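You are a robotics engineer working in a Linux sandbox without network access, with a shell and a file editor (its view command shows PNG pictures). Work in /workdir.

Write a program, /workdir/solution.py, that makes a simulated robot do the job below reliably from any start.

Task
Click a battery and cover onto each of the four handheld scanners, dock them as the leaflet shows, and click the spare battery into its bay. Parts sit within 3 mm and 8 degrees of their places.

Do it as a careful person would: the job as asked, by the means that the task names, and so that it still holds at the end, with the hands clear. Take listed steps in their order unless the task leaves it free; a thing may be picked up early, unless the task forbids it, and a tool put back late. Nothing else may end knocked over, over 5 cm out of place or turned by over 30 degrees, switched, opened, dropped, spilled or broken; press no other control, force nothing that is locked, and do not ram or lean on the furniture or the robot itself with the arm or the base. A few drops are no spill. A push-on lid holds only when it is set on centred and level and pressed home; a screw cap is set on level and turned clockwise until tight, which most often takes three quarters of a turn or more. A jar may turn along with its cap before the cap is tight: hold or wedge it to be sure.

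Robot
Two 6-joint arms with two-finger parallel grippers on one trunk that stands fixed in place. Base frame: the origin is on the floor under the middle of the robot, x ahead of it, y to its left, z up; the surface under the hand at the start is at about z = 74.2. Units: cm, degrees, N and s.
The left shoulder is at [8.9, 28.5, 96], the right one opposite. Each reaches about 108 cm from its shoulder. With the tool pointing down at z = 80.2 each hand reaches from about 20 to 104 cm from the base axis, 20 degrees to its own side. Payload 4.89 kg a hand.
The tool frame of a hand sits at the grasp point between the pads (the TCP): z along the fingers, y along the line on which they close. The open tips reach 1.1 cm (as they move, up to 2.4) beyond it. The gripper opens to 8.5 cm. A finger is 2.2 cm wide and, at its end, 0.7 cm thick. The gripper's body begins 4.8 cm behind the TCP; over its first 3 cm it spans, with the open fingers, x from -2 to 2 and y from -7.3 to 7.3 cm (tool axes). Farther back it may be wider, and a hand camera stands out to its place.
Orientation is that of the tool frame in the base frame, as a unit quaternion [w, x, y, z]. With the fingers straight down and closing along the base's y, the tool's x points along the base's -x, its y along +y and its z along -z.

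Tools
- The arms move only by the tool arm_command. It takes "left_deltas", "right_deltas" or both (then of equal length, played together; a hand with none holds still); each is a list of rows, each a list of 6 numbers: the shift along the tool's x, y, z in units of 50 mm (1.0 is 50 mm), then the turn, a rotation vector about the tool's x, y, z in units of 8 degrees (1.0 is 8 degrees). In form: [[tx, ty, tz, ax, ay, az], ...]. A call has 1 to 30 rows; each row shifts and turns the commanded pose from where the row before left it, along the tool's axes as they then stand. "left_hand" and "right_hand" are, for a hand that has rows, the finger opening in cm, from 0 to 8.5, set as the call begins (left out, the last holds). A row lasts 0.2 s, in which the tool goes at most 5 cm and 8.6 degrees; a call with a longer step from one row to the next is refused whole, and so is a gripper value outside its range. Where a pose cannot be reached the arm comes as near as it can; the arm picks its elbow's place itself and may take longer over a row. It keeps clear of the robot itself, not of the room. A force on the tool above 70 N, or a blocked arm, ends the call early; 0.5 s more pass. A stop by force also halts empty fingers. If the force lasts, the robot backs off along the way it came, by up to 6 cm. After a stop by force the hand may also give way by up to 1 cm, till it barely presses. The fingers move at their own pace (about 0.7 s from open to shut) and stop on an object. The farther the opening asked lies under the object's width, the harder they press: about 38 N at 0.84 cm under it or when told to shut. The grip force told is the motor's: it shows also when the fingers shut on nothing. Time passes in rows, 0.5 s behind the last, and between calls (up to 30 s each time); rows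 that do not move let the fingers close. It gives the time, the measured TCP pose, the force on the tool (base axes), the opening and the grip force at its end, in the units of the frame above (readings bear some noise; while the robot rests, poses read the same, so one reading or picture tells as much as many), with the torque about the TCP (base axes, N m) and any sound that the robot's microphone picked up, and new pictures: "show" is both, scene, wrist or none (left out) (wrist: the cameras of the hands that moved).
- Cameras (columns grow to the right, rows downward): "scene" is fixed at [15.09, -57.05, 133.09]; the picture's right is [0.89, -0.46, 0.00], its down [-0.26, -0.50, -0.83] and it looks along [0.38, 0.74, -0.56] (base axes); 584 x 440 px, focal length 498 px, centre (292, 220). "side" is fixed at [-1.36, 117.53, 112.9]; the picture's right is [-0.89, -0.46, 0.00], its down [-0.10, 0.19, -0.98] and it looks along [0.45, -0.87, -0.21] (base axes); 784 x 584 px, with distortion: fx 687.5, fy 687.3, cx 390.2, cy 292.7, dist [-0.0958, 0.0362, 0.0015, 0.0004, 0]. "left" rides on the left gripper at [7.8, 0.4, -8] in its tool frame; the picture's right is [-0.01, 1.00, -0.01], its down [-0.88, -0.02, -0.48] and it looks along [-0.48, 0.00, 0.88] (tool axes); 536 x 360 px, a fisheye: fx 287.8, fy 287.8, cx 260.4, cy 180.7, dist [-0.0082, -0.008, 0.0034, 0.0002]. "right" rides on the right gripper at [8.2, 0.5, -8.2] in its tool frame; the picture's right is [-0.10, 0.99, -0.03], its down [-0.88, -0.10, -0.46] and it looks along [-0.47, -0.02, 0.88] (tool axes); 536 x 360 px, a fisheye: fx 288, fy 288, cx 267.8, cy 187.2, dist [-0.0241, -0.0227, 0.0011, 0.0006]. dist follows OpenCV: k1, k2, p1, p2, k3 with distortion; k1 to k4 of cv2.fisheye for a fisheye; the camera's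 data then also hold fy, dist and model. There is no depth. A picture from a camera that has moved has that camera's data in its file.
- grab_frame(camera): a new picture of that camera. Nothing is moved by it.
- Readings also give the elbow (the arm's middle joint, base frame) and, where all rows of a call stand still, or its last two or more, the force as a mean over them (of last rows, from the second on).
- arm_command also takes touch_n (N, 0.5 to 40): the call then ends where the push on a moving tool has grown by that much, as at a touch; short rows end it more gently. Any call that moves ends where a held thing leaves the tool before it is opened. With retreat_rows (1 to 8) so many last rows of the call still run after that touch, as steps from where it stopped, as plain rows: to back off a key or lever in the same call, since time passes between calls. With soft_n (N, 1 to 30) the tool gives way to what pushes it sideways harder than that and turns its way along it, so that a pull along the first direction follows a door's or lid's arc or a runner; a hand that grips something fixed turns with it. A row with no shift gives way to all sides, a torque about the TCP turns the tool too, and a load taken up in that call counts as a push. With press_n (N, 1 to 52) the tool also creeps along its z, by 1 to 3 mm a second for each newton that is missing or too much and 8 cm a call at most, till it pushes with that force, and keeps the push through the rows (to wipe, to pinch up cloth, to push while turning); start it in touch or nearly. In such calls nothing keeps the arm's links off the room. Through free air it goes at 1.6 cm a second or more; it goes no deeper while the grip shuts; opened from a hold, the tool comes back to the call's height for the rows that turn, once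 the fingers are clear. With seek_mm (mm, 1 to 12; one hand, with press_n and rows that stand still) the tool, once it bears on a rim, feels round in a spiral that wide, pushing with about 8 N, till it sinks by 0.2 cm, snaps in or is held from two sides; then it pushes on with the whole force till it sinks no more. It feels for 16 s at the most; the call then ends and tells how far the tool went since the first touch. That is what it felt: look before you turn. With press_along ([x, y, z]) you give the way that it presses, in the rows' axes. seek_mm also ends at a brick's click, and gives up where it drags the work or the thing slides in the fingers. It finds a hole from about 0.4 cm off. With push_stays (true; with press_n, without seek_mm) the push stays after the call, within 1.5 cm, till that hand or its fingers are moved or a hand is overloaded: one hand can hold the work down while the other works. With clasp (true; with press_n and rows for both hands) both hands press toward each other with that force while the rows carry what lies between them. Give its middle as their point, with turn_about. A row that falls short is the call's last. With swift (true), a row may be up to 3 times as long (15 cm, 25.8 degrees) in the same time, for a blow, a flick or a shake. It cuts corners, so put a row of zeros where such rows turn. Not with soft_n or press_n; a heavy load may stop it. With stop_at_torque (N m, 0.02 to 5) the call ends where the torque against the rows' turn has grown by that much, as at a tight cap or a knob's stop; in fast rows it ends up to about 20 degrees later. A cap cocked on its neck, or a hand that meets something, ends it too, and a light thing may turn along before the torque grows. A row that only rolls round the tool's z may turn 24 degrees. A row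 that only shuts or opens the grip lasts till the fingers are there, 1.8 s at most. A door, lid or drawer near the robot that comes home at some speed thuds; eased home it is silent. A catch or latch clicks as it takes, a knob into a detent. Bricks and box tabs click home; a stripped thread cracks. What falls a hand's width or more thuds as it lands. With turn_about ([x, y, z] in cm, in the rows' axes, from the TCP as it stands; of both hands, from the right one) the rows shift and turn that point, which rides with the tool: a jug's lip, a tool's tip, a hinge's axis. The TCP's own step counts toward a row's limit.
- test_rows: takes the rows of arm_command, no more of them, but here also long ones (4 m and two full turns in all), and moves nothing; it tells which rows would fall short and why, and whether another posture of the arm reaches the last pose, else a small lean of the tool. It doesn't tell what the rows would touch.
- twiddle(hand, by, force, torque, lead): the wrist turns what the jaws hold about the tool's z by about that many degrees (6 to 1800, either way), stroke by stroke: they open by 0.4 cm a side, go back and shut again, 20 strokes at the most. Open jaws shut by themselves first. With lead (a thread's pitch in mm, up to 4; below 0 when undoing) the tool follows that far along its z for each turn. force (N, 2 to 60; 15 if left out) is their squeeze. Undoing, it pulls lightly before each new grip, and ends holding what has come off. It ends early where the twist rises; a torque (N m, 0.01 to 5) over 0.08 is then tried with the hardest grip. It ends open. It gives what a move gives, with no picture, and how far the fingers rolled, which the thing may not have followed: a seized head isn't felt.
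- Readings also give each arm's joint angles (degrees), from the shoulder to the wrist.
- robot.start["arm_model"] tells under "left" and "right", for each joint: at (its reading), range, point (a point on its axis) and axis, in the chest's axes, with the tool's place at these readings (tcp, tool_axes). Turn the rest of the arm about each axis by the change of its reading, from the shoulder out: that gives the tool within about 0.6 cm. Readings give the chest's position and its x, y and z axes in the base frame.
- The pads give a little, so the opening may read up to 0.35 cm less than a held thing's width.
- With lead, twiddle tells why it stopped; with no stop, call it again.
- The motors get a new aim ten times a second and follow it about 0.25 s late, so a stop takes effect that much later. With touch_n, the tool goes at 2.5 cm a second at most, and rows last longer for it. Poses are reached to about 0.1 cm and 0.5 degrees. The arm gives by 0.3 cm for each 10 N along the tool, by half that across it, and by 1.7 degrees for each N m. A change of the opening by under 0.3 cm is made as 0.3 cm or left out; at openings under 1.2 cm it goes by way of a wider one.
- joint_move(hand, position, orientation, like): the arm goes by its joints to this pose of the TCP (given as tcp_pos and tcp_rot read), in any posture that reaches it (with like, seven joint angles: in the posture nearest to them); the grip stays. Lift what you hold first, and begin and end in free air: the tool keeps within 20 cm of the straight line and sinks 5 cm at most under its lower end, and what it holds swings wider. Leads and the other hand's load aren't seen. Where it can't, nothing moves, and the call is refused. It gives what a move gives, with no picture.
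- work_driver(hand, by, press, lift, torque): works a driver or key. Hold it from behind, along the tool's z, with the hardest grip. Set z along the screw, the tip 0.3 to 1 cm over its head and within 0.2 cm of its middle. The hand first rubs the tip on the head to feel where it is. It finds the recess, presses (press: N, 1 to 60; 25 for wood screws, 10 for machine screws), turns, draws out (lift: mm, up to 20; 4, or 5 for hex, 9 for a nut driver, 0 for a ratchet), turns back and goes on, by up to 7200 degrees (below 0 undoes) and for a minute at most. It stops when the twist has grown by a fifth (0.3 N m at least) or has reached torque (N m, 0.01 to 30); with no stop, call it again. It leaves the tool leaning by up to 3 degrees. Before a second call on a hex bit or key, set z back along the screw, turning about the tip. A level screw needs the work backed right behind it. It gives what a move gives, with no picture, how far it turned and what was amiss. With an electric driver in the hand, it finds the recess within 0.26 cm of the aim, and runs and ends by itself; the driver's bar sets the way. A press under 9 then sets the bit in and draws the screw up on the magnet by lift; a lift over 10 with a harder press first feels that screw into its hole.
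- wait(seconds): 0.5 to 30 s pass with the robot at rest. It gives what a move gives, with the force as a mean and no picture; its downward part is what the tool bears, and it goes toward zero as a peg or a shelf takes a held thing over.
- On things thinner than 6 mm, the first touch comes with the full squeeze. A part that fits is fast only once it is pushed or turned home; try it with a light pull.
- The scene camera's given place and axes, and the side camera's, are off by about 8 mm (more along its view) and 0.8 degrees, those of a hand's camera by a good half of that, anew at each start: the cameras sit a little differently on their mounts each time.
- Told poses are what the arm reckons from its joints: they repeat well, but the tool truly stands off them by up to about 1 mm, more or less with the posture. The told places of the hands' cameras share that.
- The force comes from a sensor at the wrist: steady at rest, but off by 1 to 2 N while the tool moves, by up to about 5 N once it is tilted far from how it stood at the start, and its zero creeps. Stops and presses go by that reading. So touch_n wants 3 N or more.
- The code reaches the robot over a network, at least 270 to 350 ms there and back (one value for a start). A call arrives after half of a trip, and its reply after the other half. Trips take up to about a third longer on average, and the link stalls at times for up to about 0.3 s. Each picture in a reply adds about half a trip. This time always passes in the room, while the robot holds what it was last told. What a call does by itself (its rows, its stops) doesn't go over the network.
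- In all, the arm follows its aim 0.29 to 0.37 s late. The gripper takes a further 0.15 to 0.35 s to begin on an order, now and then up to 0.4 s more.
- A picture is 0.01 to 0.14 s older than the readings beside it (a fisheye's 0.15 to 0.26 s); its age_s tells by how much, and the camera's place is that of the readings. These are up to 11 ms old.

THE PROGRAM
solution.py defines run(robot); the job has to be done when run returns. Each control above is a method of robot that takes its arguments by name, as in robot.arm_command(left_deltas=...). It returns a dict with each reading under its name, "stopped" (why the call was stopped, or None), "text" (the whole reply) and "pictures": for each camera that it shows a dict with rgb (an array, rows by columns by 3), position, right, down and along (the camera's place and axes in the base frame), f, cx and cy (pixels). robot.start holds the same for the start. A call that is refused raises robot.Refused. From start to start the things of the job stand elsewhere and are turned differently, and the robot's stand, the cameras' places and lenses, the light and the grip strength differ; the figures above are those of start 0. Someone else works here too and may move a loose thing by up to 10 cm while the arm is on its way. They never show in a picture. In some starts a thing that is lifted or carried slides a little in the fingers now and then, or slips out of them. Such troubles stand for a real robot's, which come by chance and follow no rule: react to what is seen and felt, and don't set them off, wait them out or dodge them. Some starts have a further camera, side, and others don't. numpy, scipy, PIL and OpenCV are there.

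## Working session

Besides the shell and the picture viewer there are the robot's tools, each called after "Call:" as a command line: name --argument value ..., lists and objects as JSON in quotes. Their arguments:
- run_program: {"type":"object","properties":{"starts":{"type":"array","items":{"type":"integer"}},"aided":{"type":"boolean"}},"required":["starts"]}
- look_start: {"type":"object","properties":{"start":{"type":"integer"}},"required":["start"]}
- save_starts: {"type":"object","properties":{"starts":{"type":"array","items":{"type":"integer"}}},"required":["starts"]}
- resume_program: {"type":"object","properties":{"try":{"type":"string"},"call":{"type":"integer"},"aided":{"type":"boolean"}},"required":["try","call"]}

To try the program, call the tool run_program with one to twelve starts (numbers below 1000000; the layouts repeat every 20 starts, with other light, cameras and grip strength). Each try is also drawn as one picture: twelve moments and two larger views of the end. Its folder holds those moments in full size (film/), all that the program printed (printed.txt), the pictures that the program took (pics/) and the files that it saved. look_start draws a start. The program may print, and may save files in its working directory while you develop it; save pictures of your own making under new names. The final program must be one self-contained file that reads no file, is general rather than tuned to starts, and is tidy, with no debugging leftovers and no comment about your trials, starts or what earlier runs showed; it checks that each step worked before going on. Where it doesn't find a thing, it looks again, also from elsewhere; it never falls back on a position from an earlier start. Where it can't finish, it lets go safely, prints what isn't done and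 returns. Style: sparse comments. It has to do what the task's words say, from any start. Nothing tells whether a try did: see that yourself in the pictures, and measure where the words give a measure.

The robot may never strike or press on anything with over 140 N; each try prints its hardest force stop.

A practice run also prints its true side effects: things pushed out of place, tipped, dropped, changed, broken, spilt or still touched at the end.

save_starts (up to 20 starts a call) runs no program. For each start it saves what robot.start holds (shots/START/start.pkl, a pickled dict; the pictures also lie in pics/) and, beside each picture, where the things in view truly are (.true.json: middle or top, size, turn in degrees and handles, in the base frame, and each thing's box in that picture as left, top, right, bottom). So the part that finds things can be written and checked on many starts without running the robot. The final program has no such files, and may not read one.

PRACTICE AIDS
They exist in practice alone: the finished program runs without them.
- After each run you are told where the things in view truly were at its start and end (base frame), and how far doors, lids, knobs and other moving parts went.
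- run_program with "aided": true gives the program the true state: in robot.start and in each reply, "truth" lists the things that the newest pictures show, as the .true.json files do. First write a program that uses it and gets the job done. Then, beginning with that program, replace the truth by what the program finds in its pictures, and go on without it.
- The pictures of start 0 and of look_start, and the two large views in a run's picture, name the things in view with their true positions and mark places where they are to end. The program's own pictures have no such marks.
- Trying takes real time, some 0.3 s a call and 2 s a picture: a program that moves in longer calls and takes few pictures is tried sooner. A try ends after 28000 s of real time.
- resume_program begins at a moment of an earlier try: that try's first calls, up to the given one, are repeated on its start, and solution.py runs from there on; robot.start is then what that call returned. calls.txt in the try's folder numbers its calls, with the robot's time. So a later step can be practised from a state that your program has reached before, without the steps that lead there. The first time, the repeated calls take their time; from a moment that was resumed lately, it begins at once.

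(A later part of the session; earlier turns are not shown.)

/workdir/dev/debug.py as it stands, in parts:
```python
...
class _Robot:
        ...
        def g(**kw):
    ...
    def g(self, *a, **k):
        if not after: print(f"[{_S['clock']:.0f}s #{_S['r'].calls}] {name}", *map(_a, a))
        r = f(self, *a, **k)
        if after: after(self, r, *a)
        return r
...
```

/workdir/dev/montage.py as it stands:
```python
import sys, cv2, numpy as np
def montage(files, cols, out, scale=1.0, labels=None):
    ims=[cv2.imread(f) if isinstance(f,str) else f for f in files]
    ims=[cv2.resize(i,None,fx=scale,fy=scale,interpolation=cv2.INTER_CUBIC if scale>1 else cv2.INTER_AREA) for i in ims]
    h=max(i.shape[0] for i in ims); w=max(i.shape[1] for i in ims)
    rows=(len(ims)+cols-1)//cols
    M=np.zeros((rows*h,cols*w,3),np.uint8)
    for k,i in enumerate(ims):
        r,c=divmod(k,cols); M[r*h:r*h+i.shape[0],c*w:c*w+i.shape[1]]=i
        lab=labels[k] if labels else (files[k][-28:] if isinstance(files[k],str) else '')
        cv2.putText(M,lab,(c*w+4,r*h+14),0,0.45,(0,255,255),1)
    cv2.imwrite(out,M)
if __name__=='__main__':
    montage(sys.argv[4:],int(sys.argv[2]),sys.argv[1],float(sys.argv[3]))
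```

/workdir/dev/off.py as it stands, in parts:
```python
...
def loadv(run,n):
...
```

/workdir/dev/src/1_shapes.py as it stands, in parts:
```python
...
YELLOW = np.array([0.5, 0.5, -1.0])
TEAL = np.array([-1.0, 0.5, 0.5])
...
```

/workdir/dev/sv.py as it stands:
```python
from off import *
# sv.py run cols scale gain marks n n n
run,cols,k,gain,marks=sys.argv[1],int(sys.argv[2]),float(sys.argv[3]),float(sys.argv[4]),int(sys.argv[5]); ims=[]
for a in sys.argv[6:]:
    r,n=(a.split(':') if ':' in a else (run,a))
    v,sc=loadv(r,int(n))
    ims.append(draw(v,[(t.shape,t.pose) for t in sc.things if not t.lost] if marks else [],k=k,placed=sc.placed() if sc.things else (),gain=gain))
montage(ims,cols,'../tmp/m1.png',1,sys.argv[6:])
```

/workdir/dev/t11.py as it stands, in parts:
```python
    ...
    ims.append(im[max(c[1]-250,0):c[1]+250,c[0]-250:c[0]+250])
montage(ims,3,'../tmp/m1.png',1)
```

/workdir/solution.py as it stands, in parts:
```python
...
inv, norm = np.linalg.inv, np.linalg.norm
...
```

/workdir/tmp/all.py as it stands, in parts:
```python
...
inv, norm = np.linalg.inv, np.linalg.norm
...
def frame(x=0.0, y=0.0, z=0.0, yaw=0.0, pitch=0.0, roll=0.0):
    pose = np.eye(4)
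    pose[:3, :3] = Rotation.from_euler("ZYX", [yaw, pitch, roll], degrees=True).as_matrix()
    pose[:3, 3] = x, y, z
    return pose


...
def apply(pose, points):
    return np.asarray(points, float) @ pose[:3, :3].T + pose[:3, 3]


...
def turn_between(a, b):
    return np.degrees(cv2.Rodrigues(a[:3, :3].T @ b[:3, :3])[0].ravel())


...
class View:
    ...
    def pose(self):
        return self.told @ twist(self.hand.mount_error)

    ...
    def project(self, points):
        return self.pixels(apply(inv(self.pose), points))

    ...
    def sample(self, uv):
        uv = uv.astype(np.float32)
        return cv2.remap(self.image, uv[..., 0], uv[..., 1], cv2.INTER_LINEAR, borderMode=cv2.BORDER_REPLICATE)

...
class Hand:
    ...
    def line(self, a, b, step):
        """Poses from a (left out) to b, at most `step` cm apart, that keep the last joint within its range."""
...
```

View /workdir/runs/012_start11/film.png

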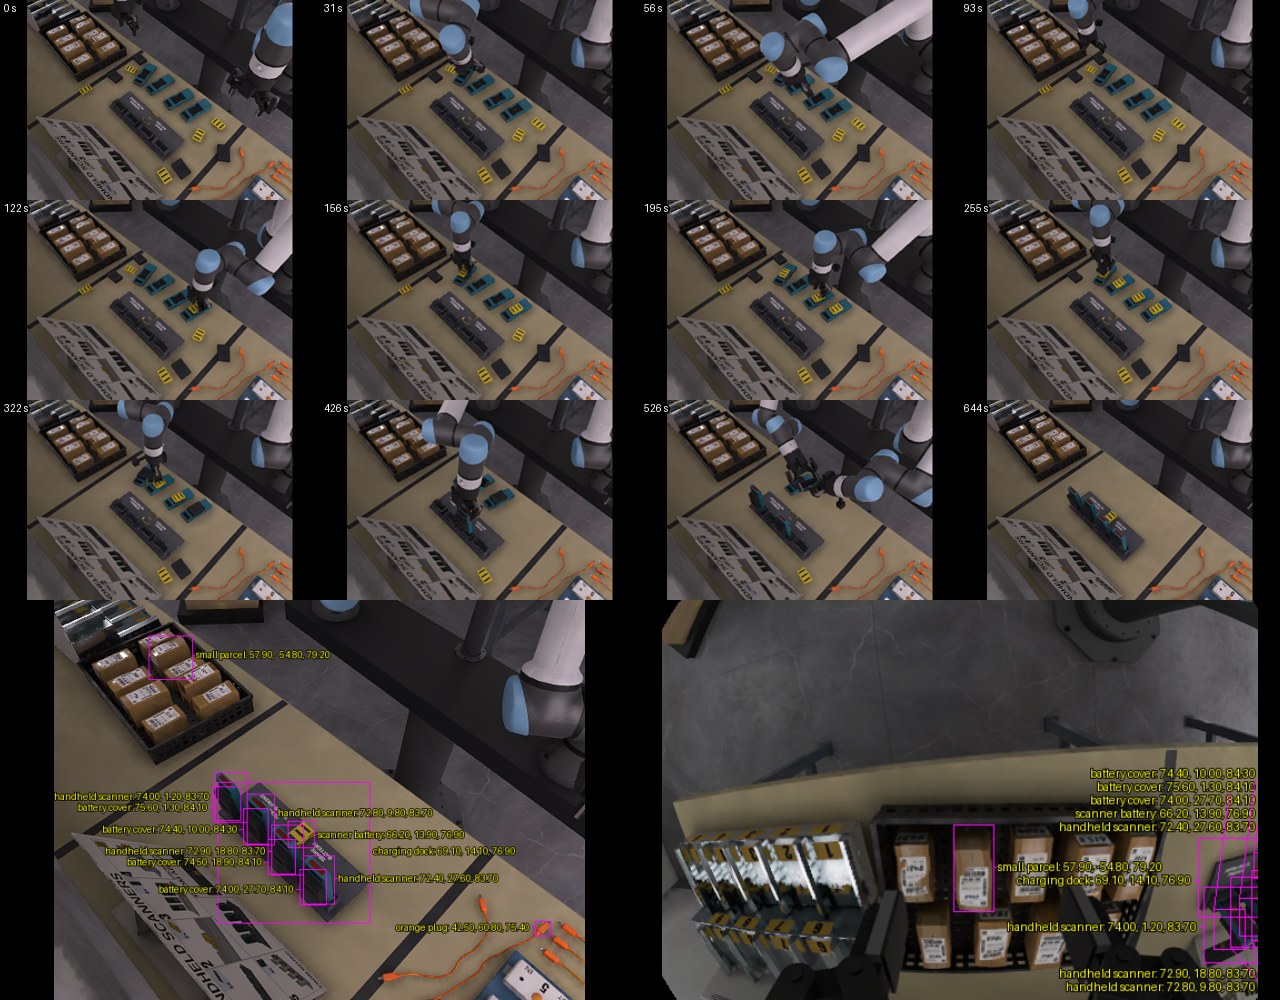

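```bash
cd /workdir/runs; for s in 1 9 16; do echo == $s; grep -E "touch_n|insert|did not|pick " 012_start$s/printed.txt | cut -c1-120 | sed 's/ F=\[[^]]*\]//' | head -34; done
```

```text
== 1
[89s #30] pick left BATTERY(58.3,8.7,119) grip(w3.6,p1.8,lean0,c0.0)
[110s #37] insert left [SCANNER(58.4,-1.1,-105)]
      #41 touch_n=6 z=78.59 op=3.6 heard=None 
      #42 touch_n=26 z=78.46 op=3.6 heard=snap 
[126s #45] pick right BATTERY(80.2,-34.5,71) grip(w3.6,p1.8,lean0,c0.0)
[145s #52] insert right [SCANNER(56.8,-21.2,-105)]
      #56 touch_n=6 z=78.72 op=3.6 heard=None 
      #57 touch_n=26 z=78.69 op=3.6 heard=None 
      #58 touch_n=40 z=78.53 op=3.6 heard=None 
the battery did not click in
[163s #61] insert right [SCANNER(57.1,-12.3,-103) SCANNER(56.9,-21.1,-105) SCANNER(87.7,-12.5,-21)]
      #65 touch_n=6 z=78.47 op=3.6 heard=None 
      #66 touch_n=26 z=78.31 op=3.6 heard=snap 
[181s #69] pick left BATTERY(66.9,10.8,16) grip(w3.6,p1.8,lean0,c0.0)
[202s #76] insert left [SCANNER(56.9,-21.1,-105)]
      #80 touch_n=6 z=78.61 op=3.6 heard=None 
      #81 touch_n=26 z=78.47 op=3.6 heard=snap 
[218s #84] pick left BATTERY(100.8,19.7,128) grip(w5.6,p1.8,lean28,c9.3)
[233s #90] insert left [SCANNER(87.7,-12.5,-21)]
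      #94 touch_n=6 z=78.71 op=5.6 heard=None 
      #95 touch_n=26 z=78.54 op=5.6 heard=None 
the battery did not click in
[257s #100] insert left [SCANNER(87.6,-12.6,-19)]
      #104 touch_n=6 z=78.52 op=5.6 heard=None 
      #105 touch_n=26 z=78.52 op=5.6 heard=None 
the battery did not click in
[284s #110] insert left [SCANNER(87.3,-12.5,-18)]
      #114 touch_n=6 z=78.7 op=5.6 heard=None 
      #115 touch_n=26 z=78.52 op=5.6 heard=None 
the battery did not click in
[311s #120] insert left [SCANNER(87.2,-12.4,-17)]
      #124 touch_n=6 z=78.57 op=5.6 heard=None 
      #125 touch_n=26 z=78.51 op=5.6 heard=None 
the battery did not click in
== 9
[101s #34] pick left BATTERY(65.6,43.9,73) grip(w3.6,p1.8,lean0,c0.0)
[123s #41] insert left [SCANNER(68.4,35.0,-82)]
      #45 touch_n=6 z=77.87 op=3.6 heard=None 
      #46 touch_n=26 z=77.73 op=3.6 heard=snap 
[140s #49] pick left BATTERY(52.7,37.0,32) grip(w3.6,p1.8,lean0,c0.0)
[156s #55] insert left [SCANNER(51.8,13.6,-88)]
      #59 touch_n=6 z=77.9 op=3.6 heard=None 
      #60 touch_n=26 z=77.74 op=3.6 heard=snap 
[171s #63] pick left BATTERY(83.6,2.1,171) grip(w3.6,p1.8,lean0,c0.0)
[187s #69] insert left [SCANNER(53.6,-8.7,-97)]
      #73 touch_n=6 z=77.91 op=3.6 heard=None 
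      #74 touch_n=26 z=77.75 op=3.6 heard=snap 
[203s #77] pick left BATTERY(88.9,43.4,162) grip(w3.6,p1.8,lean0,c0.0)
[220s #83] insert left [SCANNER(51.7,2.8,102)]
      #87 touch_n=6 z=77.88 op=3.6 heard=None 
      #88 touch_n=26 z=77.71 op=3.6 heard=snap 
[236s #91] pick right COVER(60.2,-20.2,146) grip(w4.7,p1.8,lean0,c0.0)
[259s #98] insert right [LOADED(53.8,-8.7,-97)]
      #102 touch_n=6 z=77.73 op=4.75 heard=None 
      #103 touch_n=26 z=77.72 op=4.75 heard=None 
      #104 touch_n=40 z=77.72 op=4.75 heard=None 
the cover did not click in
[279s #107] insert right [LOADED(51.6,2.6,102) LOADED(53.8,-8.7,-97) LOADED(52.0,13.7,-88) LOADED(68.4,35.1,-82)]
      #111 touch_n=6 z=77.72 op=4.75 heard=None 
      #112 touch_n=26 z=77.72 op=4.75 heard=None 
      #113 touch_n=40 z=77.72 op=4.75 heard=None 
the cover did not click in
[298s #116] insert right [LOADED(51.6,2.7,102) LOADED(53.8,-8.7,-97) LOADED(52.0,13.7,-88) LOADED(68.4,35.1,-82)]
      #120 touch_n=6 z=77.72 op=4.75 heard=None 
      #121 touch_n=26 z=77.72 op=4.75 heard=None 
      #122 touch_n=40 z=77.71 op=4.75 heard=None 
the cover did not click in
[316s #125] insert right [LOADED(51.5,2.7,102) LOADED(53.8,-8.7,-97) LOADED(52.0,13.7,-88) LOADED(68.4,35.1,-82)]
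      #129 touch_n=6 z=77.71 op=4.72 heard=None 
== 16
[88s #29] pick right BATTERY(37.5,37.9,93) grip(w3.6,p1.8,lean0,c0.0)
      #36 touch_n=None z=82.3 op=0.0 heard=None stopped in row 5 (right hand): the held thing left t
[119s #39] pick right BATTERY(37.4,37.6,89) grip(w3.6,p1.8,lean0,c0.0)
[140s #46] insert right [SCANNER(44.6,15.4,-82)]
      #50 touch_n=6 z=78.21 op=3.6 heard=None 
      #51 touch_n=26 z=78.08 op=3.6 heard=snap 
[157s #54] pick right BATTERY(50.4,-18.9,68) grip(w3.6,p1.8,lean12,c1.4)
[174s #60] insert right [SCANNER(49.9,-5.0,-83)]
      #64 touch_n=6 z=78.43 op=3.6 heard=None 
      #65 touch_n=26 z=78.33 op=3.6 heard=snap 
[192s #68] pick left BATTERY(38.4,44.8,79) grip(w3.6,p1.8,lean12,c1.4)
[209s #75] insert left [SCANNER(46.3,29.6,-101)]
      #79 touch_n=6 z=78.47 op=3.6 heard=None 
      #80 touch_n=26 z=78.33 op=3.6 heard=snap 
[223s #83] pick right BATTERY(93.4,-0.7,72) grip(w5.6,p1.8,lean28,c9.3)
[242s #90] insert right [SCANNER(50.7,7.3,-86)]
      #95 touch_n=6 z=78.62 op=5.61 heard=None 
      #96 touch_n=26 z=78.57 op=5.61 heard=None 
      #97 touch_n=40 z=78.22 op=5.61 heard=snap 
[266s #100] pick left COVER(48.1,40.7,10) grip(w4.7,p1.8,lean0,c0.0)
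[289s #107] insert left [LOADED(46.4,29.7,-101)]
      #111 touch_n=6 z=78.19 op=4.71 heard=None 
      #112 touch_n=26 z=78.18 op=4.71 heard=None 
      #113 touch_n=40 z=78.18 op=4.71 heard=None 
the cover did not click in
[306s #116] insert left [LOADED(44.4,15.5,-81) LOADED(46.6,29.7,-101) LOADED(50.8,7.7,-87) LOADED(49.9,-5.1,-83)]
      #120 touch_n=6 z=78.46 op=4.71 heard=None 
      #121 touch_n=26 z=78.24 op=4.71 heard=None 
      #122 touch_n=40 z=78.23 op=4.71 heard=None 
the cover did not click in
[325s #125] insert left [LOADED(44.5,15.6,-81) LOADED(46.6,29.7,-101) LOADED(50.8,7.7,-87) LOADED(49.9,-5.1,-83)]
      #129 touch_n=6 z=78.39 op=4.77 heard=None 
      #130 touch_n=26 z=78.17 op=4.77 heard=None 
      #131 touch_n=40 z=78.16 op=4.71 heard=None 
```

```bash
cd /workdir/dev; cat > ex5.py <<'EOF'
import numpy as np
def run(robot):
    s=robot.start
    h='left' if s['left_opening']<6.0 and s['left_grip_force']>20 else 'right'
    def show(tag,o): print(tag,o[h+'_tcp_pos'],o.get(h+'_mean force',o[h+'_wrist_force']),o[h+'_torque'],o[h+'_opening'],o[h+'_grip_force'],o.get('heard'),o['stopped'] and o['stopped'][:60])
    show('start',s)
    T=robot.grab_frame(camera=h).get('truth',[]); p=np.array(s[h+'_tcp_pos'])
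    print([(t['name'][-7:],t['centre'],t['yaw'],t.get('tilt')) for t in T if np.linalg.norm(np.array(t['centre'])-p)<5])
    for i in range(10):
        o=robot.arm_command(**{h+'_deltas':[[0,0,0.04,0,0,0],[0]*6,[0]*6,[0]*6]}); show(i,o)
        if o.get('heard') or o['stopped']: break
    T=robot.grab_frame(camera=h).get('truth',[])
    print([(t['name'][-7:],t['centre'],t['yaw'],t.get('tilt')) for t in T if np.linalg.norm(np.array(t['centre'])-p)<5])
EOF
cp ex5.py ../solution.py; cat > t12.py <<'EOF'
from off import *
for n in range(36,60):
    v,sc=loadv('012_start11',n); T=v.truth; out=[]
    for s in T:
        if s['name']=='handheld scanner':
            d=[np.array(t['centre'])-s['centre'] for t in T if t['name'] in('battery cover',) and norm(np.array(t['centre'])-s['centre'])<3]
            if d: out.append(f"{np.round(s['centre'],0)} t{s.get('tilt')} d{d[0]}")
    print(n,' | '.join(out))
print([t for t in T if t['name']=='handheld scanner'][:1],[t for t in T if t['name']=='battery cover'][:1])
EOF
python3 t12.py | cut -c1-260 | tail -19
```

```text
42 [73. 19. 88.] t90 d[1.5 0.1 0.6] | [49. 14. 76.] t0 d[ 0.6 -0.1  1.6] | [50.  2. 76.] t0 d[0.6 0.  1.6] | [52. -8. 76.] t0 d[0.6 0.2 1.6]
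43 [72. 19. 88.] t90 d[1.6 0.1 0.6] | [49. 14. 76.] t0 d[ 0.6 -0.1  1.6] | [50.  2. 76.] t0 d[0.6 0.  1.6] | [52. -8. 76.] t0 d[0.6 0.2 1.6]
44 [72. 19. 88.] t90 d[1.6 0.1 0.6] | [49. 14. 76.] t0 d[ 0.6 -0.1  1.6] | [50.  2. 76.] t0 d[0.6 0.  1.6] | [52. -8. 76.] t0 d[0.6 0.2 1.6]
45 [72. 19. 88.] t89 d[1.5 0.  0.6] | [49. 14. 76.] t0 d[ 0.6 -0.1  1.6] | [50.  2. 76.] t0 d[0.6 0.  1.6] | [52. -8. 76.] t0 d[0.6 0.2 1.6]
46 [73. 19. 88.] t90 d[1.5 0.1 0.6] | [49. 14. 76.] t0 d[ 0.6 -0.1  1.6] | [50.  2. 76.] t0 d[0.6 0.  1.6] | [52. -8. 76.] t0 d[0.6 0.2 1.6]
47 [73. 19. 88.] t90 d[1.5 0.1 0.6] | [49. 14. 76.] t0 d[ 0.6 -0.1  1.6] | [50.  2. 76.] t0 d[0.6 0.  1.6] | [52. -8. 76.] t0 d[0.6 0.2 1.6]
48 [73. 19. 84.] t95 d[1.6 0.1 0.4] | [49. 14. 76.] t0 d[ 0.6 -0.1  1.6] | [50.  2. 76.] t0 d[0.6 0.  1.6] | [52. -8. 76.] t0 d[0.6 0.2 1.6]
49 [73. 19. 84.] t95 d[1.6 0.1 0.4] | [53. 14. 87.] t51 d[0.  0.8 1.5] | [50.  2. 76.] t0 d[0.6 0.  1.6] | [52. -8. 76.] t0 d[0.6 0.2 1.6]
50 [73. 19. 84.] t95 d[1.6 0.1 0.4] | [74.  1. 88.] t89 d[1.6 0.1 0.7] | [50.  2. 76.] t0 d[0.6 0.  1.6] | [52. -8. 76.] t0 d[0.6 0.2 1.6]
51 [73. 19. 84.] t95 d[1.6 0.1 0.4] | [73.  1. 84.] t90 d[1.5 0.1 0.6] | [50.  2. 76.] t0 d[0.6 0.  1.6] | [52. -8. 76.] t0 d[0.6 0.2 1.6]
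52 [73. 19. 84.] t95 d[1.6 0.1 0.4] | [73.  1. 84.] t90 d[1.5 0.1 0.6] | [50.  2. 76.] t0 d[0.6 0.  1.6] | [53. 12. 87.] t51 d[ 0.  -0.8  1.5]
53 [73. 19. 84.] t95 d[1.6 0.1 0.4] | [73.  1. 84.] t90 d[1.5 0.1 0.6] | [50.  2. 76.] t0 d[0.6 0.  1.6] | [72. 28. 88.] t88 d[1.5 0.1 0.6]
54 [73. 19. 84.] t95 d[1.6 0.1 0.4] | [74.  1. 84.] t95 d[1.6 0.1 0.4] | [50.  2. 76.] t0 d[0.6 0.  1.6] | [72. 28. 84.] t95 d[1.6 0.1 0.4]
55 [73. 19. 84.] t95 d[1.6 0.1 0.4] | [74.  1. 84.] t95 d[1.6 0.1 0.4] | [53. 14. 87.] t51 d[0.  0.8 1.4] | [72. 28. 84.] t95 d[1.6 0.1 0.4]
56 [73. 19. 84.] t95 d[1.6 0.1 0.4] | [74.  1. 84.] t95 d[1.6 0.1 0.4] | [73. 10. 88.] t90 d[1.6 0.1 0.6] | [72. 28. 84.] t95 d[1.6 0.1 0.4]
57 [73. 19. 84.] t95 d[1.6 0.1 0.4] | [74.  1. 84.] t95 d[1.6 0.1 0.4] | [73. 10. 84.] t90 d[1.6 0.1 0.6] | [72. 28. 84.] t95 d[1.6 0.1 0.4]
58 [73. 19. 84.] t95 d[1.6 0.1 0.4] | [74.  1. 84.] t95 d[1.6 0.1 0.4] | [73. 10. 84.] t90 d[1.6 0.1 0.6] | [72. 28. 84.] t95 d[1.6 0.1 0.4]
59 [73. 19. 84.] t95 d[1.6 0.1 0.4] | [74.  1. 84.] t95 d[1.6 0.1 0.4] | [73. 10. 84.] t90 d[1.6 0.2 0.6] | [72. 28. 84.] t95 d[1.6 0.1 0.4]
[{'name': 'handheld scanner', 'centre': [72.9, 18.8, 83.7], 'size': [5.6, 14.8, 2.2], 'yaw': 94.0, 'tilt': 95, 'foot_top_z': [76.2, 91.1]}] [{'name': 'battery cover', 'centre': [74.0, 27.7, 84.1], 'size': [4.7, 6.7, 1.7], 'yaw': -86.0, 'tilt': 95, 'foot_top_z'
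```

Call:
resume_program --try "012_start9" --call 102 --aided true

```text
start 9: the program ran to its end; ended at 288 s after 12 calls; force stops 0; side effects: hs cover2 is still touched; picture: runs/013_start9/film.png
truly, at the start (base frame, cm): charging dock middle [70.7, 11.3, 75.4], turned 86.0 degrees; handheld scanner middle [68.4, 35.1, 74.4], turned -83.0 degrees; handheld scanner middle [51.9, 13.6, 74.4], turned -88.0 degrees; handheld scanner middle [51.8, 2.7, 74.4], turned 102.0 degrees; handheld scanner middle [53.6, -8.8, 74.4], turned -97.0 degrees; scanner battery middle [42.6, 36.8, 74.0], turned -5.0 degrees; scanner battery middle [52.7, 36.9, 74.0], turned 32.0 degrees; scanner battery middle [83.6, 2.1, 74.0], turned 170.0 degrees; scanner battery middle [88.8, 43.4, 74.0], turned -18.0 degrees; scanner battery middle [65.6, 43.9, 74.0], turned -107.0 degrees; battery cover middle [51.1, -21.6, 74.2], turned 38.0 degrees; battery cover middle [60.2, -20.3, 74.2], turned -33.0 degrees; battery cover middle [70.3, -17.7, 74.2], turned 107.0 degrees; battery cover middle [81.6, -15.1, 74.2], turned 101.0 degrees; orange plug middle [44.8, 42.1, 73.9], turned -95.0 degrees; orange lead middle [58.0, 46.7, 73.7]
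truly, at the end (base frame, cm): charging dock middle [70.7, 11.3, 75.4], turned 86.0 degrees; handheld scanner middle [68.5, 35.1, 74.4], turned -83.0 degrees; handheld scanner middle [52.1, 13.7, 74.4], turned -88.0 degrees; handheld scanner middle [51.6, 2.7, 74.4], turned 102.0 degrees; handheld scanner middle [53.9, -8.7, 74.4], turned -97.0 degrees; scanner battery middle [42.6, 36.8, 74.0], turned -5.0 degrees; scanner battery middle [52.7, 13.7, 75.8], turned -88.0 degrees; scanner battery middle [54.5, -8.8, 75.8], turned -97.0 degrees; scanner battery middle [51.1, 2.5, 75.8], turned -78.0 degrees; scanner battery middle [69.1, 35.2, 75.8], turned 98.0 degrees; battery cover middle [51.1, -21.6, 74.2], turned 38.0 degrees; battery cover middle [54.5, -8.8, 76.0], turned 83.0 degrees; battery cover middle [70.3, -17.7, 74.2], turned 107.0 degrees; battery cover middle [81.6, -15.1, 74.2], turned 101.0 degrees; small parcel middle [59.5, -34.5, 77.3], turned -67.0 degrees; small parcel middle [73.3, -30.5, 76.7], turned -66.0 degrees
start [54.45, -8.81, 77.71] [-0.5, -0.2, 0.1] [0.04, -0.08, -0.01] 4.75 65.2 None stopped in row 9 (right hand): the force on the tool changed
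[('scanner', [53.9, -8.8, 74.4], -97.0, 0), ('battery', [54.5, -8.8, 75.8], -97.0, 0), ('y cover', [54.5, -8.8, 76.1], 83.0, 0)]
0 [54.48, -8.8, 77.7] [-1.14, -0.48, 4.5] [0.01, -0.12, -0.01] 4.75 65.6 None None
1 [54.48, -8.8, 77.7] [-2.85, -1.36, 9.56] [0.03, -0.02, -0.01] 4.75 65.7 None None
2 [54.49, -8.8, 77.69] [-4.14, -2.04, 14.34] [-0.02, -0.04, -0.01] 4.75 65.4 None None
3 [54.49, -8.8, 77.69] [-5.42, -2.7, 19.39] [-0.02, 0.0, -0.01] 4.75 65.7 None None
4 [54.5, -8.79, 77.69] [-6.67, -3.28, 24.19] [-0.06, 0.04, -0.01] 4.75 65.5 None None
5 [54.5, -8.79, 77.68] [-7.92, -3.91, 29.16] [-0.07, 0.07, -0.02] 4.75 65.4 None None
6 [54.5, -8.78, 77.69] [-9.08, -4.57, 34.1] [-0.03, 0.12, -0.01] 4.75 65.6 None None
7 [54.5, -8.77, 77.68] [-10.3, -5.15, 38.98] [-0.09, 0.16, 0.0] 4.75 65.5 None None
8 [54.5, -8.76, 77.68] [-9.25, -6.67, 43.23] [-0.11, 0.15, -0.01] 4.75 65.9 None None
9 [54.45, -8.81, 77.58] [-11.68, -4.98, 46.36] [-0.13, 0.19, 0.02] 4.75 65.3 snap None
[('scanner', [53.9, -8.7, 74.4], -97.0, 0), ('battery', [54.5, -8.8, 75.8], -97.0, 0), ('y cover', [54.5, -8.8, 76.0], 83.0, 0)]
```

```bash
cd /workdir/dev; grep -i -E "press|touch" ../runs/007_start11/printed.txt | cut -c1-330 | sed -E 's/right_(torque|joint angles|elbow|tcp_rot)[^;]*;//g' | tail -5; sed -n '/v41/,/v48/p' ../runs/012_start11/printed.txt | cut -c1-150; python3 sv.py 012_start11 2 1.7 1.5 1 50 53 49 58
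```

```text
press 15 | clock: 197.9 ; right_tcp_pos: [73.27, 1.15, 89.96] ;  right_wrist_force: [-1.8, -2.5, 13.8] ; right_mean force: [-1.75, -0.55, 12.52] ;  right_opening: 5.6 ; right_grip_force: 74.5 ; right_joint angles: [23.1, 47.1, 0.0, 58.9, 106.0, 90.2
press 20 | clock: 199.9 ; right_tcp_pos: [73.27, 1.16, 89.99] ;  right_wrist_force: [-3.1, 0.3, 17.3] ; right_mean force: [-2.57, -1.1, 16.87] ;  right_opening: 5.6 ; right_grip_force: 73.9 ; right_joint angles: [23.1, 47.1, 0.0, 58.9, 106.0, 90.1, 19
press 30 | clock: 201.8 ; right_tcp_pos: [73.26, 1.19, 89.99] ;  right_wrist_force: [-1.3, -4.5, 29.5] ; right_mean force: [-2.86, -1.39, 26.23] ;  right_opening: 5.6 ; right_grip_force: 74.5 ; right_joint angles: [23.1, 47.2, 0.0, 58.8, 106.0, 90.2
press 40 | clock: 203.7 ; right_tcp_pos: [73.27, 1.18, 89.99] ;  right_wrist_force: [-3.5, -1.5, 39.0] ; right_mean force: [-3.53, -1.12, 35.98] ;  right_opening: 5.6 ; right_grip_force: 75.0 ; right_joint angles: [23.1, 47.2, 0.0, 58.8, 106.0, 90.2, 
press 50 | clock: 205.6 ; right_tcp_pos: [73.26, 1.19, 89.99] ;  right_wrist_force: [-4.3, -5.7, 47.3] ; right_mean force: [-5.17, -1.93, 46.17] ;  right_opening: 5.6 ; right_grip_force: 74.4 ; right_joint angles: [23.1, 47.2, 0.0, 58.7, 106.1, 90.
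    v41 grip COVERED shift [-0.    0.07 -0.1 ] turn [0.53 0.   0.  ] sup 0.73/0.73 shown 0.68 
[405s #169] dock right 1
    v42 grip COVERED shift [-0.  0.  0.] turn [0. 0. 0.] sup 0.52/0.52 shown 0.94 
cannot make out how the scanner sits in the right hand
[415s #172] dock right
    v43 grip COVERED shift [-0.  0.  0.] turn [0. 0. 0.] sup 0.54/0.53 shown 0.94 
cannot make out how the scanner sits in the right hand
[417s #174] dock right
    v44 grip COVERED shift [-0.  0.  0.] turn [0. 0. 0.] sup 0.51/0.51 shown 0.93 
cannot make out how the scanner sits in the right hand
[419s #176] dock right
    v45 grip COVERED shift [-0.  0.  0.] turn [0. 0. 0.] sup 0.50/0.50 shown 0.93 
cannot make out how the scanner sits in the right hand
[421s #178] dock right
    v46 grip COVERED shift [-0.  0.  0.] turn [0. 0. 0.] sup 0.53/0.53 shown 0.94 
cannot make out how the scanner sits in the right hand
[422s #180] dock right
    v47 grip COVERED shift [-0.   -0.06  0.37] turn [-1.21 -0.   -0.  ] sup 0.55/0.57 shown 0.94 
    v47 confirm DOCK(69.1,14.1,-87) True sup 0.69 shown 0.84 err [-0.   -0.    0.06] yaw -0.6 tilt 0
      #184 touch_n=8 z=89.87 F=[-1.2, 0.3, 0.4] op=5.6 heard=None 
[433s #186] pick left COVERED(49.0,14.4,-99) grip(w5.6,p1.8,lean0,c0.0)
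    v48 confirm COVERED(49.0,14.3,-99) True sup 0.93 shown 0.94 err [ 0.04 -0.06  0.06] yaw 0.3 tilt 0
```

View /workdir/tmp/m1.png

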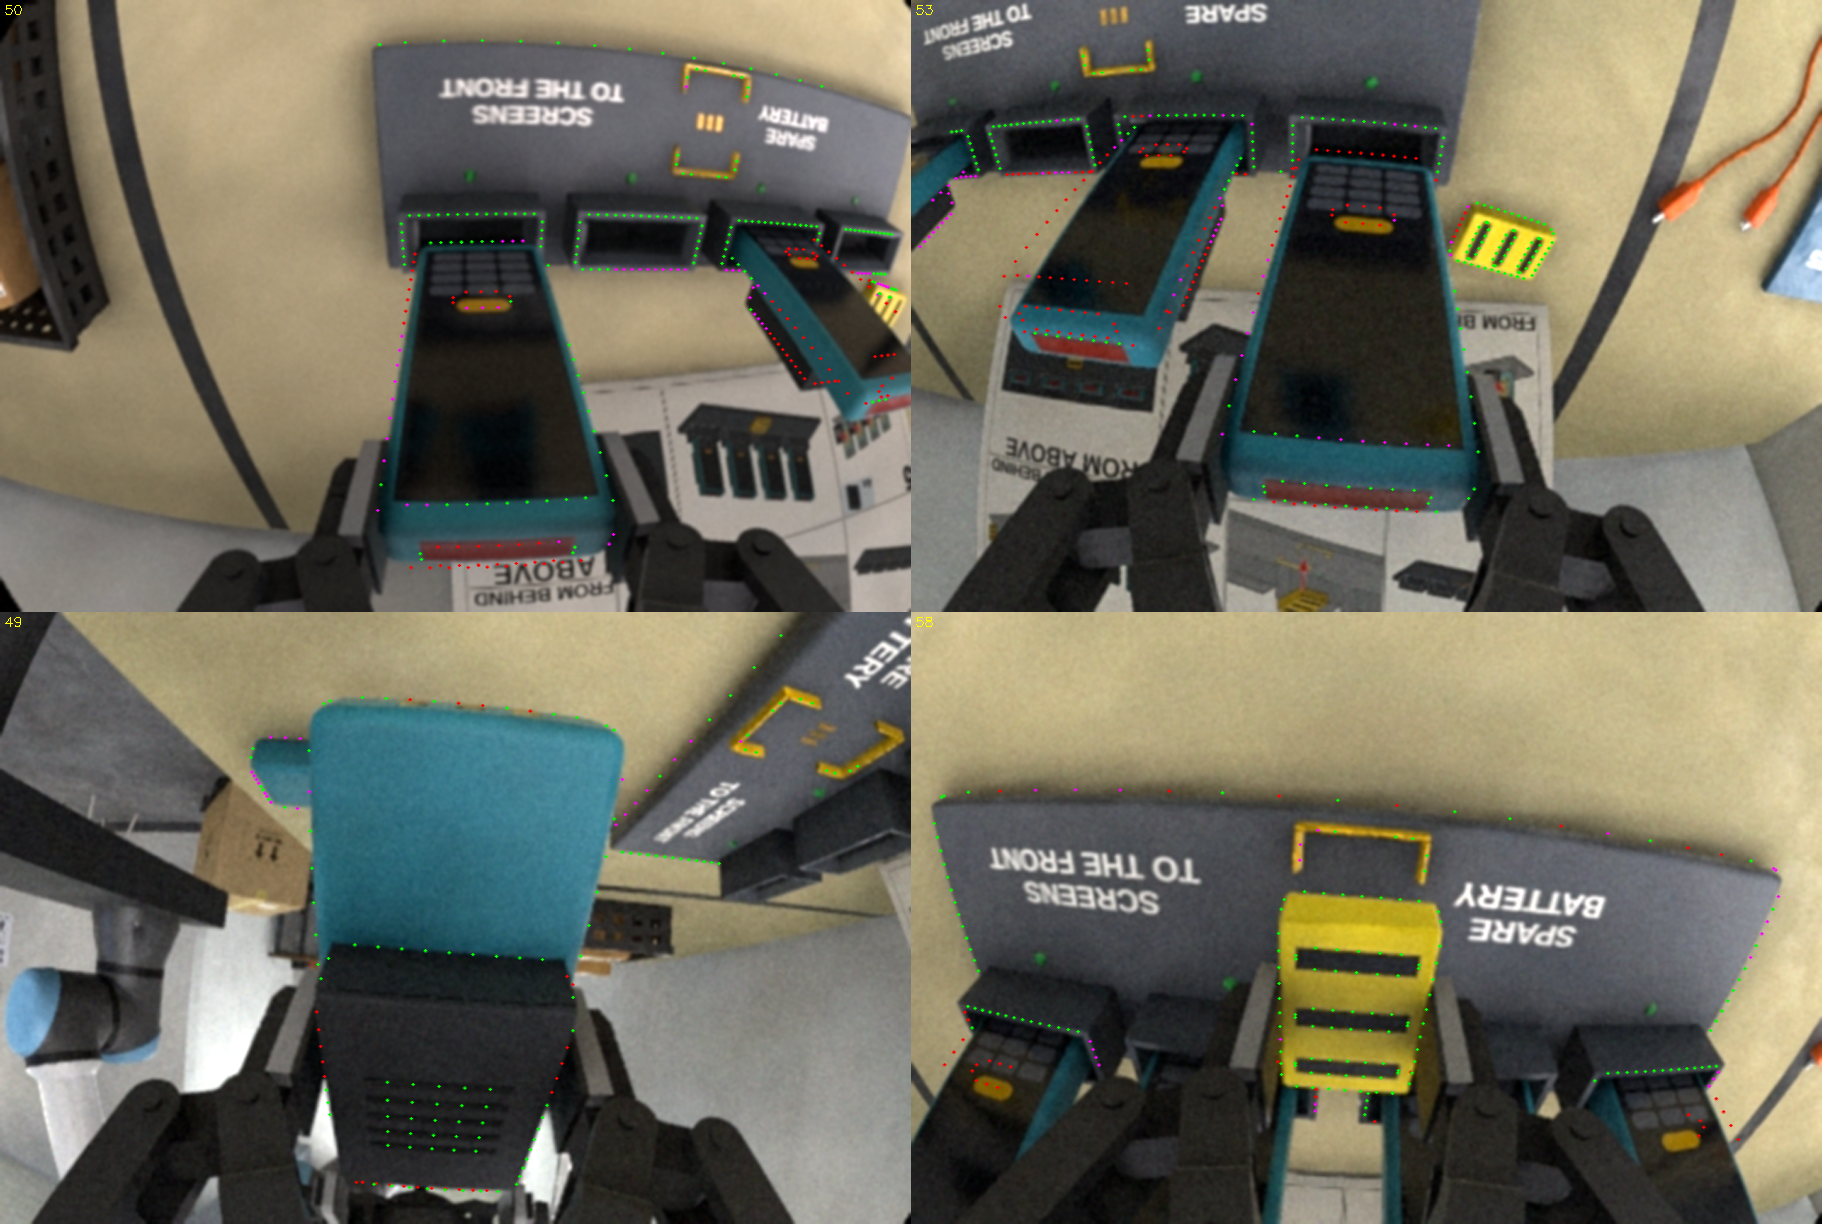

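```bash
cd /workdir/dev; cat > t13.py <<'EOF'
from off import *
ims=[];acc=[];acc2=[]
for n in (42,43,44,45,46,47,50,53,56):
    v,sc=loadv('012_start11',n); t=[t for t in sc.things if t.held][0]
    u=min([u for u in v.truth if u['name']=='handheld scanner'],key=lambda u:norm(t.pose[:3,3]-u['centre']))
    P=frame(*u['centre'],yaw=u['yaw'],roll=u['tilt'])@frame(0,-0.03,-1.1)
    d=inv(t.pose)@P; print(n,u['centre'],u['tilt'],u['foot_top_z'],'truth in nominal',d[:3,3],turn_between(np.eye(4),d))
    x,y=np.meshgrid(np.arange(-3.5,3.5,0.025),np.arange(8,-8,-0.025))
    im=v.sample(v.project(apply(P,np.dstack([x,y,0*x])))); acc.append(im)
    x,z=np.meshgrid(np.arange(-3.5,3.5,0.025),np.arange(3,-1,-0.025))
    acc2.append(v.sample(v.project(apply(P,np.dstack([x,0*x+7.38,z])))))
def grid(im,y0):
    im=np.clip(im[...,::-1]*2,0,255).astype(np.uint8).copy()
    for k in range(-3,4): cv2.line(im,(int((k+3.5)*40),0),(int((k+3.5)*40),6),(0,0,255))
    for k in range(-8,9):
        r=int((y0-k)*40); cv2.line(im,(0,r),(14,r),(0,0,255)); cv2.putText(im,str(k),(15,r+4),0,0.35,(0,255,255))
    return im
sets=[(0,6),(6,7),(7,8),(8,9)]
ims=[np.vstack([grid(np.mean(acc2[a:b],0),3),grid(np.mean(acc[a:b],0),8)]) for a,b in sets]
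montage(ims,4,'../tmp/m1.png',1.3)
for a,b in sets:
    m=np.mean(acc[a:b],0); ys=np.arange(8,-8,-0.025); xs=np.arange(-3.5,3.5,0.025)
    yel=(m@YELLOW)[:,120:160].mean(1); k=yel.argmax(); h=yel>(yel.max()+np.median(yel))/2; r=(m@YELLOW)[k]; hx=r>(r.max()+np.median(yel))/2
    te=(m@TEAL)[:,100:180].mean(1); g=np.gradient(cv2.GaussianBlur(te,(1,9),2).ravel())
    tx=(m@TEAL)[100:250].mean(0); gx=np.gradient(tx)
    print('button y',ys[h][[0,-1]],'x',xs[hx][[0,-1]],'screen top',ys[50+g[50:110].argmin()],'screen x',xs[25+gx[25:70].argmin()],xs[210+gx[210:255].argmax()],'outer',xs[gx[:45].argmax()],xs[240+gx[240:].argmin()])
EOF
python3 t13.py
```

```text
42 [72.6, 18.7, 88.0] 90 [80.6, 95.5] truth in nominal [ 0.03 -0.11  0.13] [-0.02  0.43 -0.09]
43 [72.5, 18.6, 88.1] 90 [80.6, 95.5] truth in nominal [ 0.   -0.02  0.07] [-0.02  0.43 -0.09]
44 [72.5, 18.6, 88.1] 90 [80.6, 95.5] truth in nominal [ 0.   -0.02  0.07] [-0.02  0.43 -0.09]
45 [72.5, 18.7, 88.1] 89 [80.7, 95.5] truth in nominal [ 0.08 -0.07  0.11] [-0.67 -0.09  0.25]
46 [72.6, 18.7, 88.1] 90 [80.7, 95.5] truth in nominal [ 0.05 -0.06  0.14] [-0.07  0.44 -0.1 ]
47 [72.6, 18.7, 88.1] 90 [80.7, 95.5] truth in nominal [ 0.05 -0.06  0.14] [-0.07  0.43 -0.1 ]
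50 [73.6, 1.4, 87.7] 89 [80.3, 95.2] truth in nominal [ 0.1  -0.27  0.13] [-1.18  0.09 -0.18]
53 [72.0, 27.5, 88.1] 88 [80.6, 95.5] truth in nominal [ 0.06 -0.1   0.12] [-1.74 -0.14 -0.05]
56 [73.0, 10.0, 87.9] 90 [80.5, 95.4] truth in nominal [-0.01 -0.24  0.01] [-0.17  0.31 -0.25]
button y [-1.4  -2.23] x [-0.95  0.92] screen top 6.6249999999999805 screen x -2.425000000000004 2.399999999999979 outer -2.700000000000003 2.649999999999978
button y [-1.38 -2.2 ] x [-0.98  0.9 ] screen top 6.6999999999999815 screen x -2.4750000000000036 2.3249999999999797 outer -2.7750000000000026 2.5999999999999783
button y [-1.3  -2.18] x [-0.93  3.47] screen top 6.749999999999982 screen x -2.425000000000004 2.3249999999999797 outer -2.700000000000003 2.5999999999999783
button y [-1.33 -2.15] x [-0.85  1.  ] screen top 6.674999999999981 screen x -2.375000000000004 2.4249999999999794 outer -2.675000000000003 2.699999999999978
```

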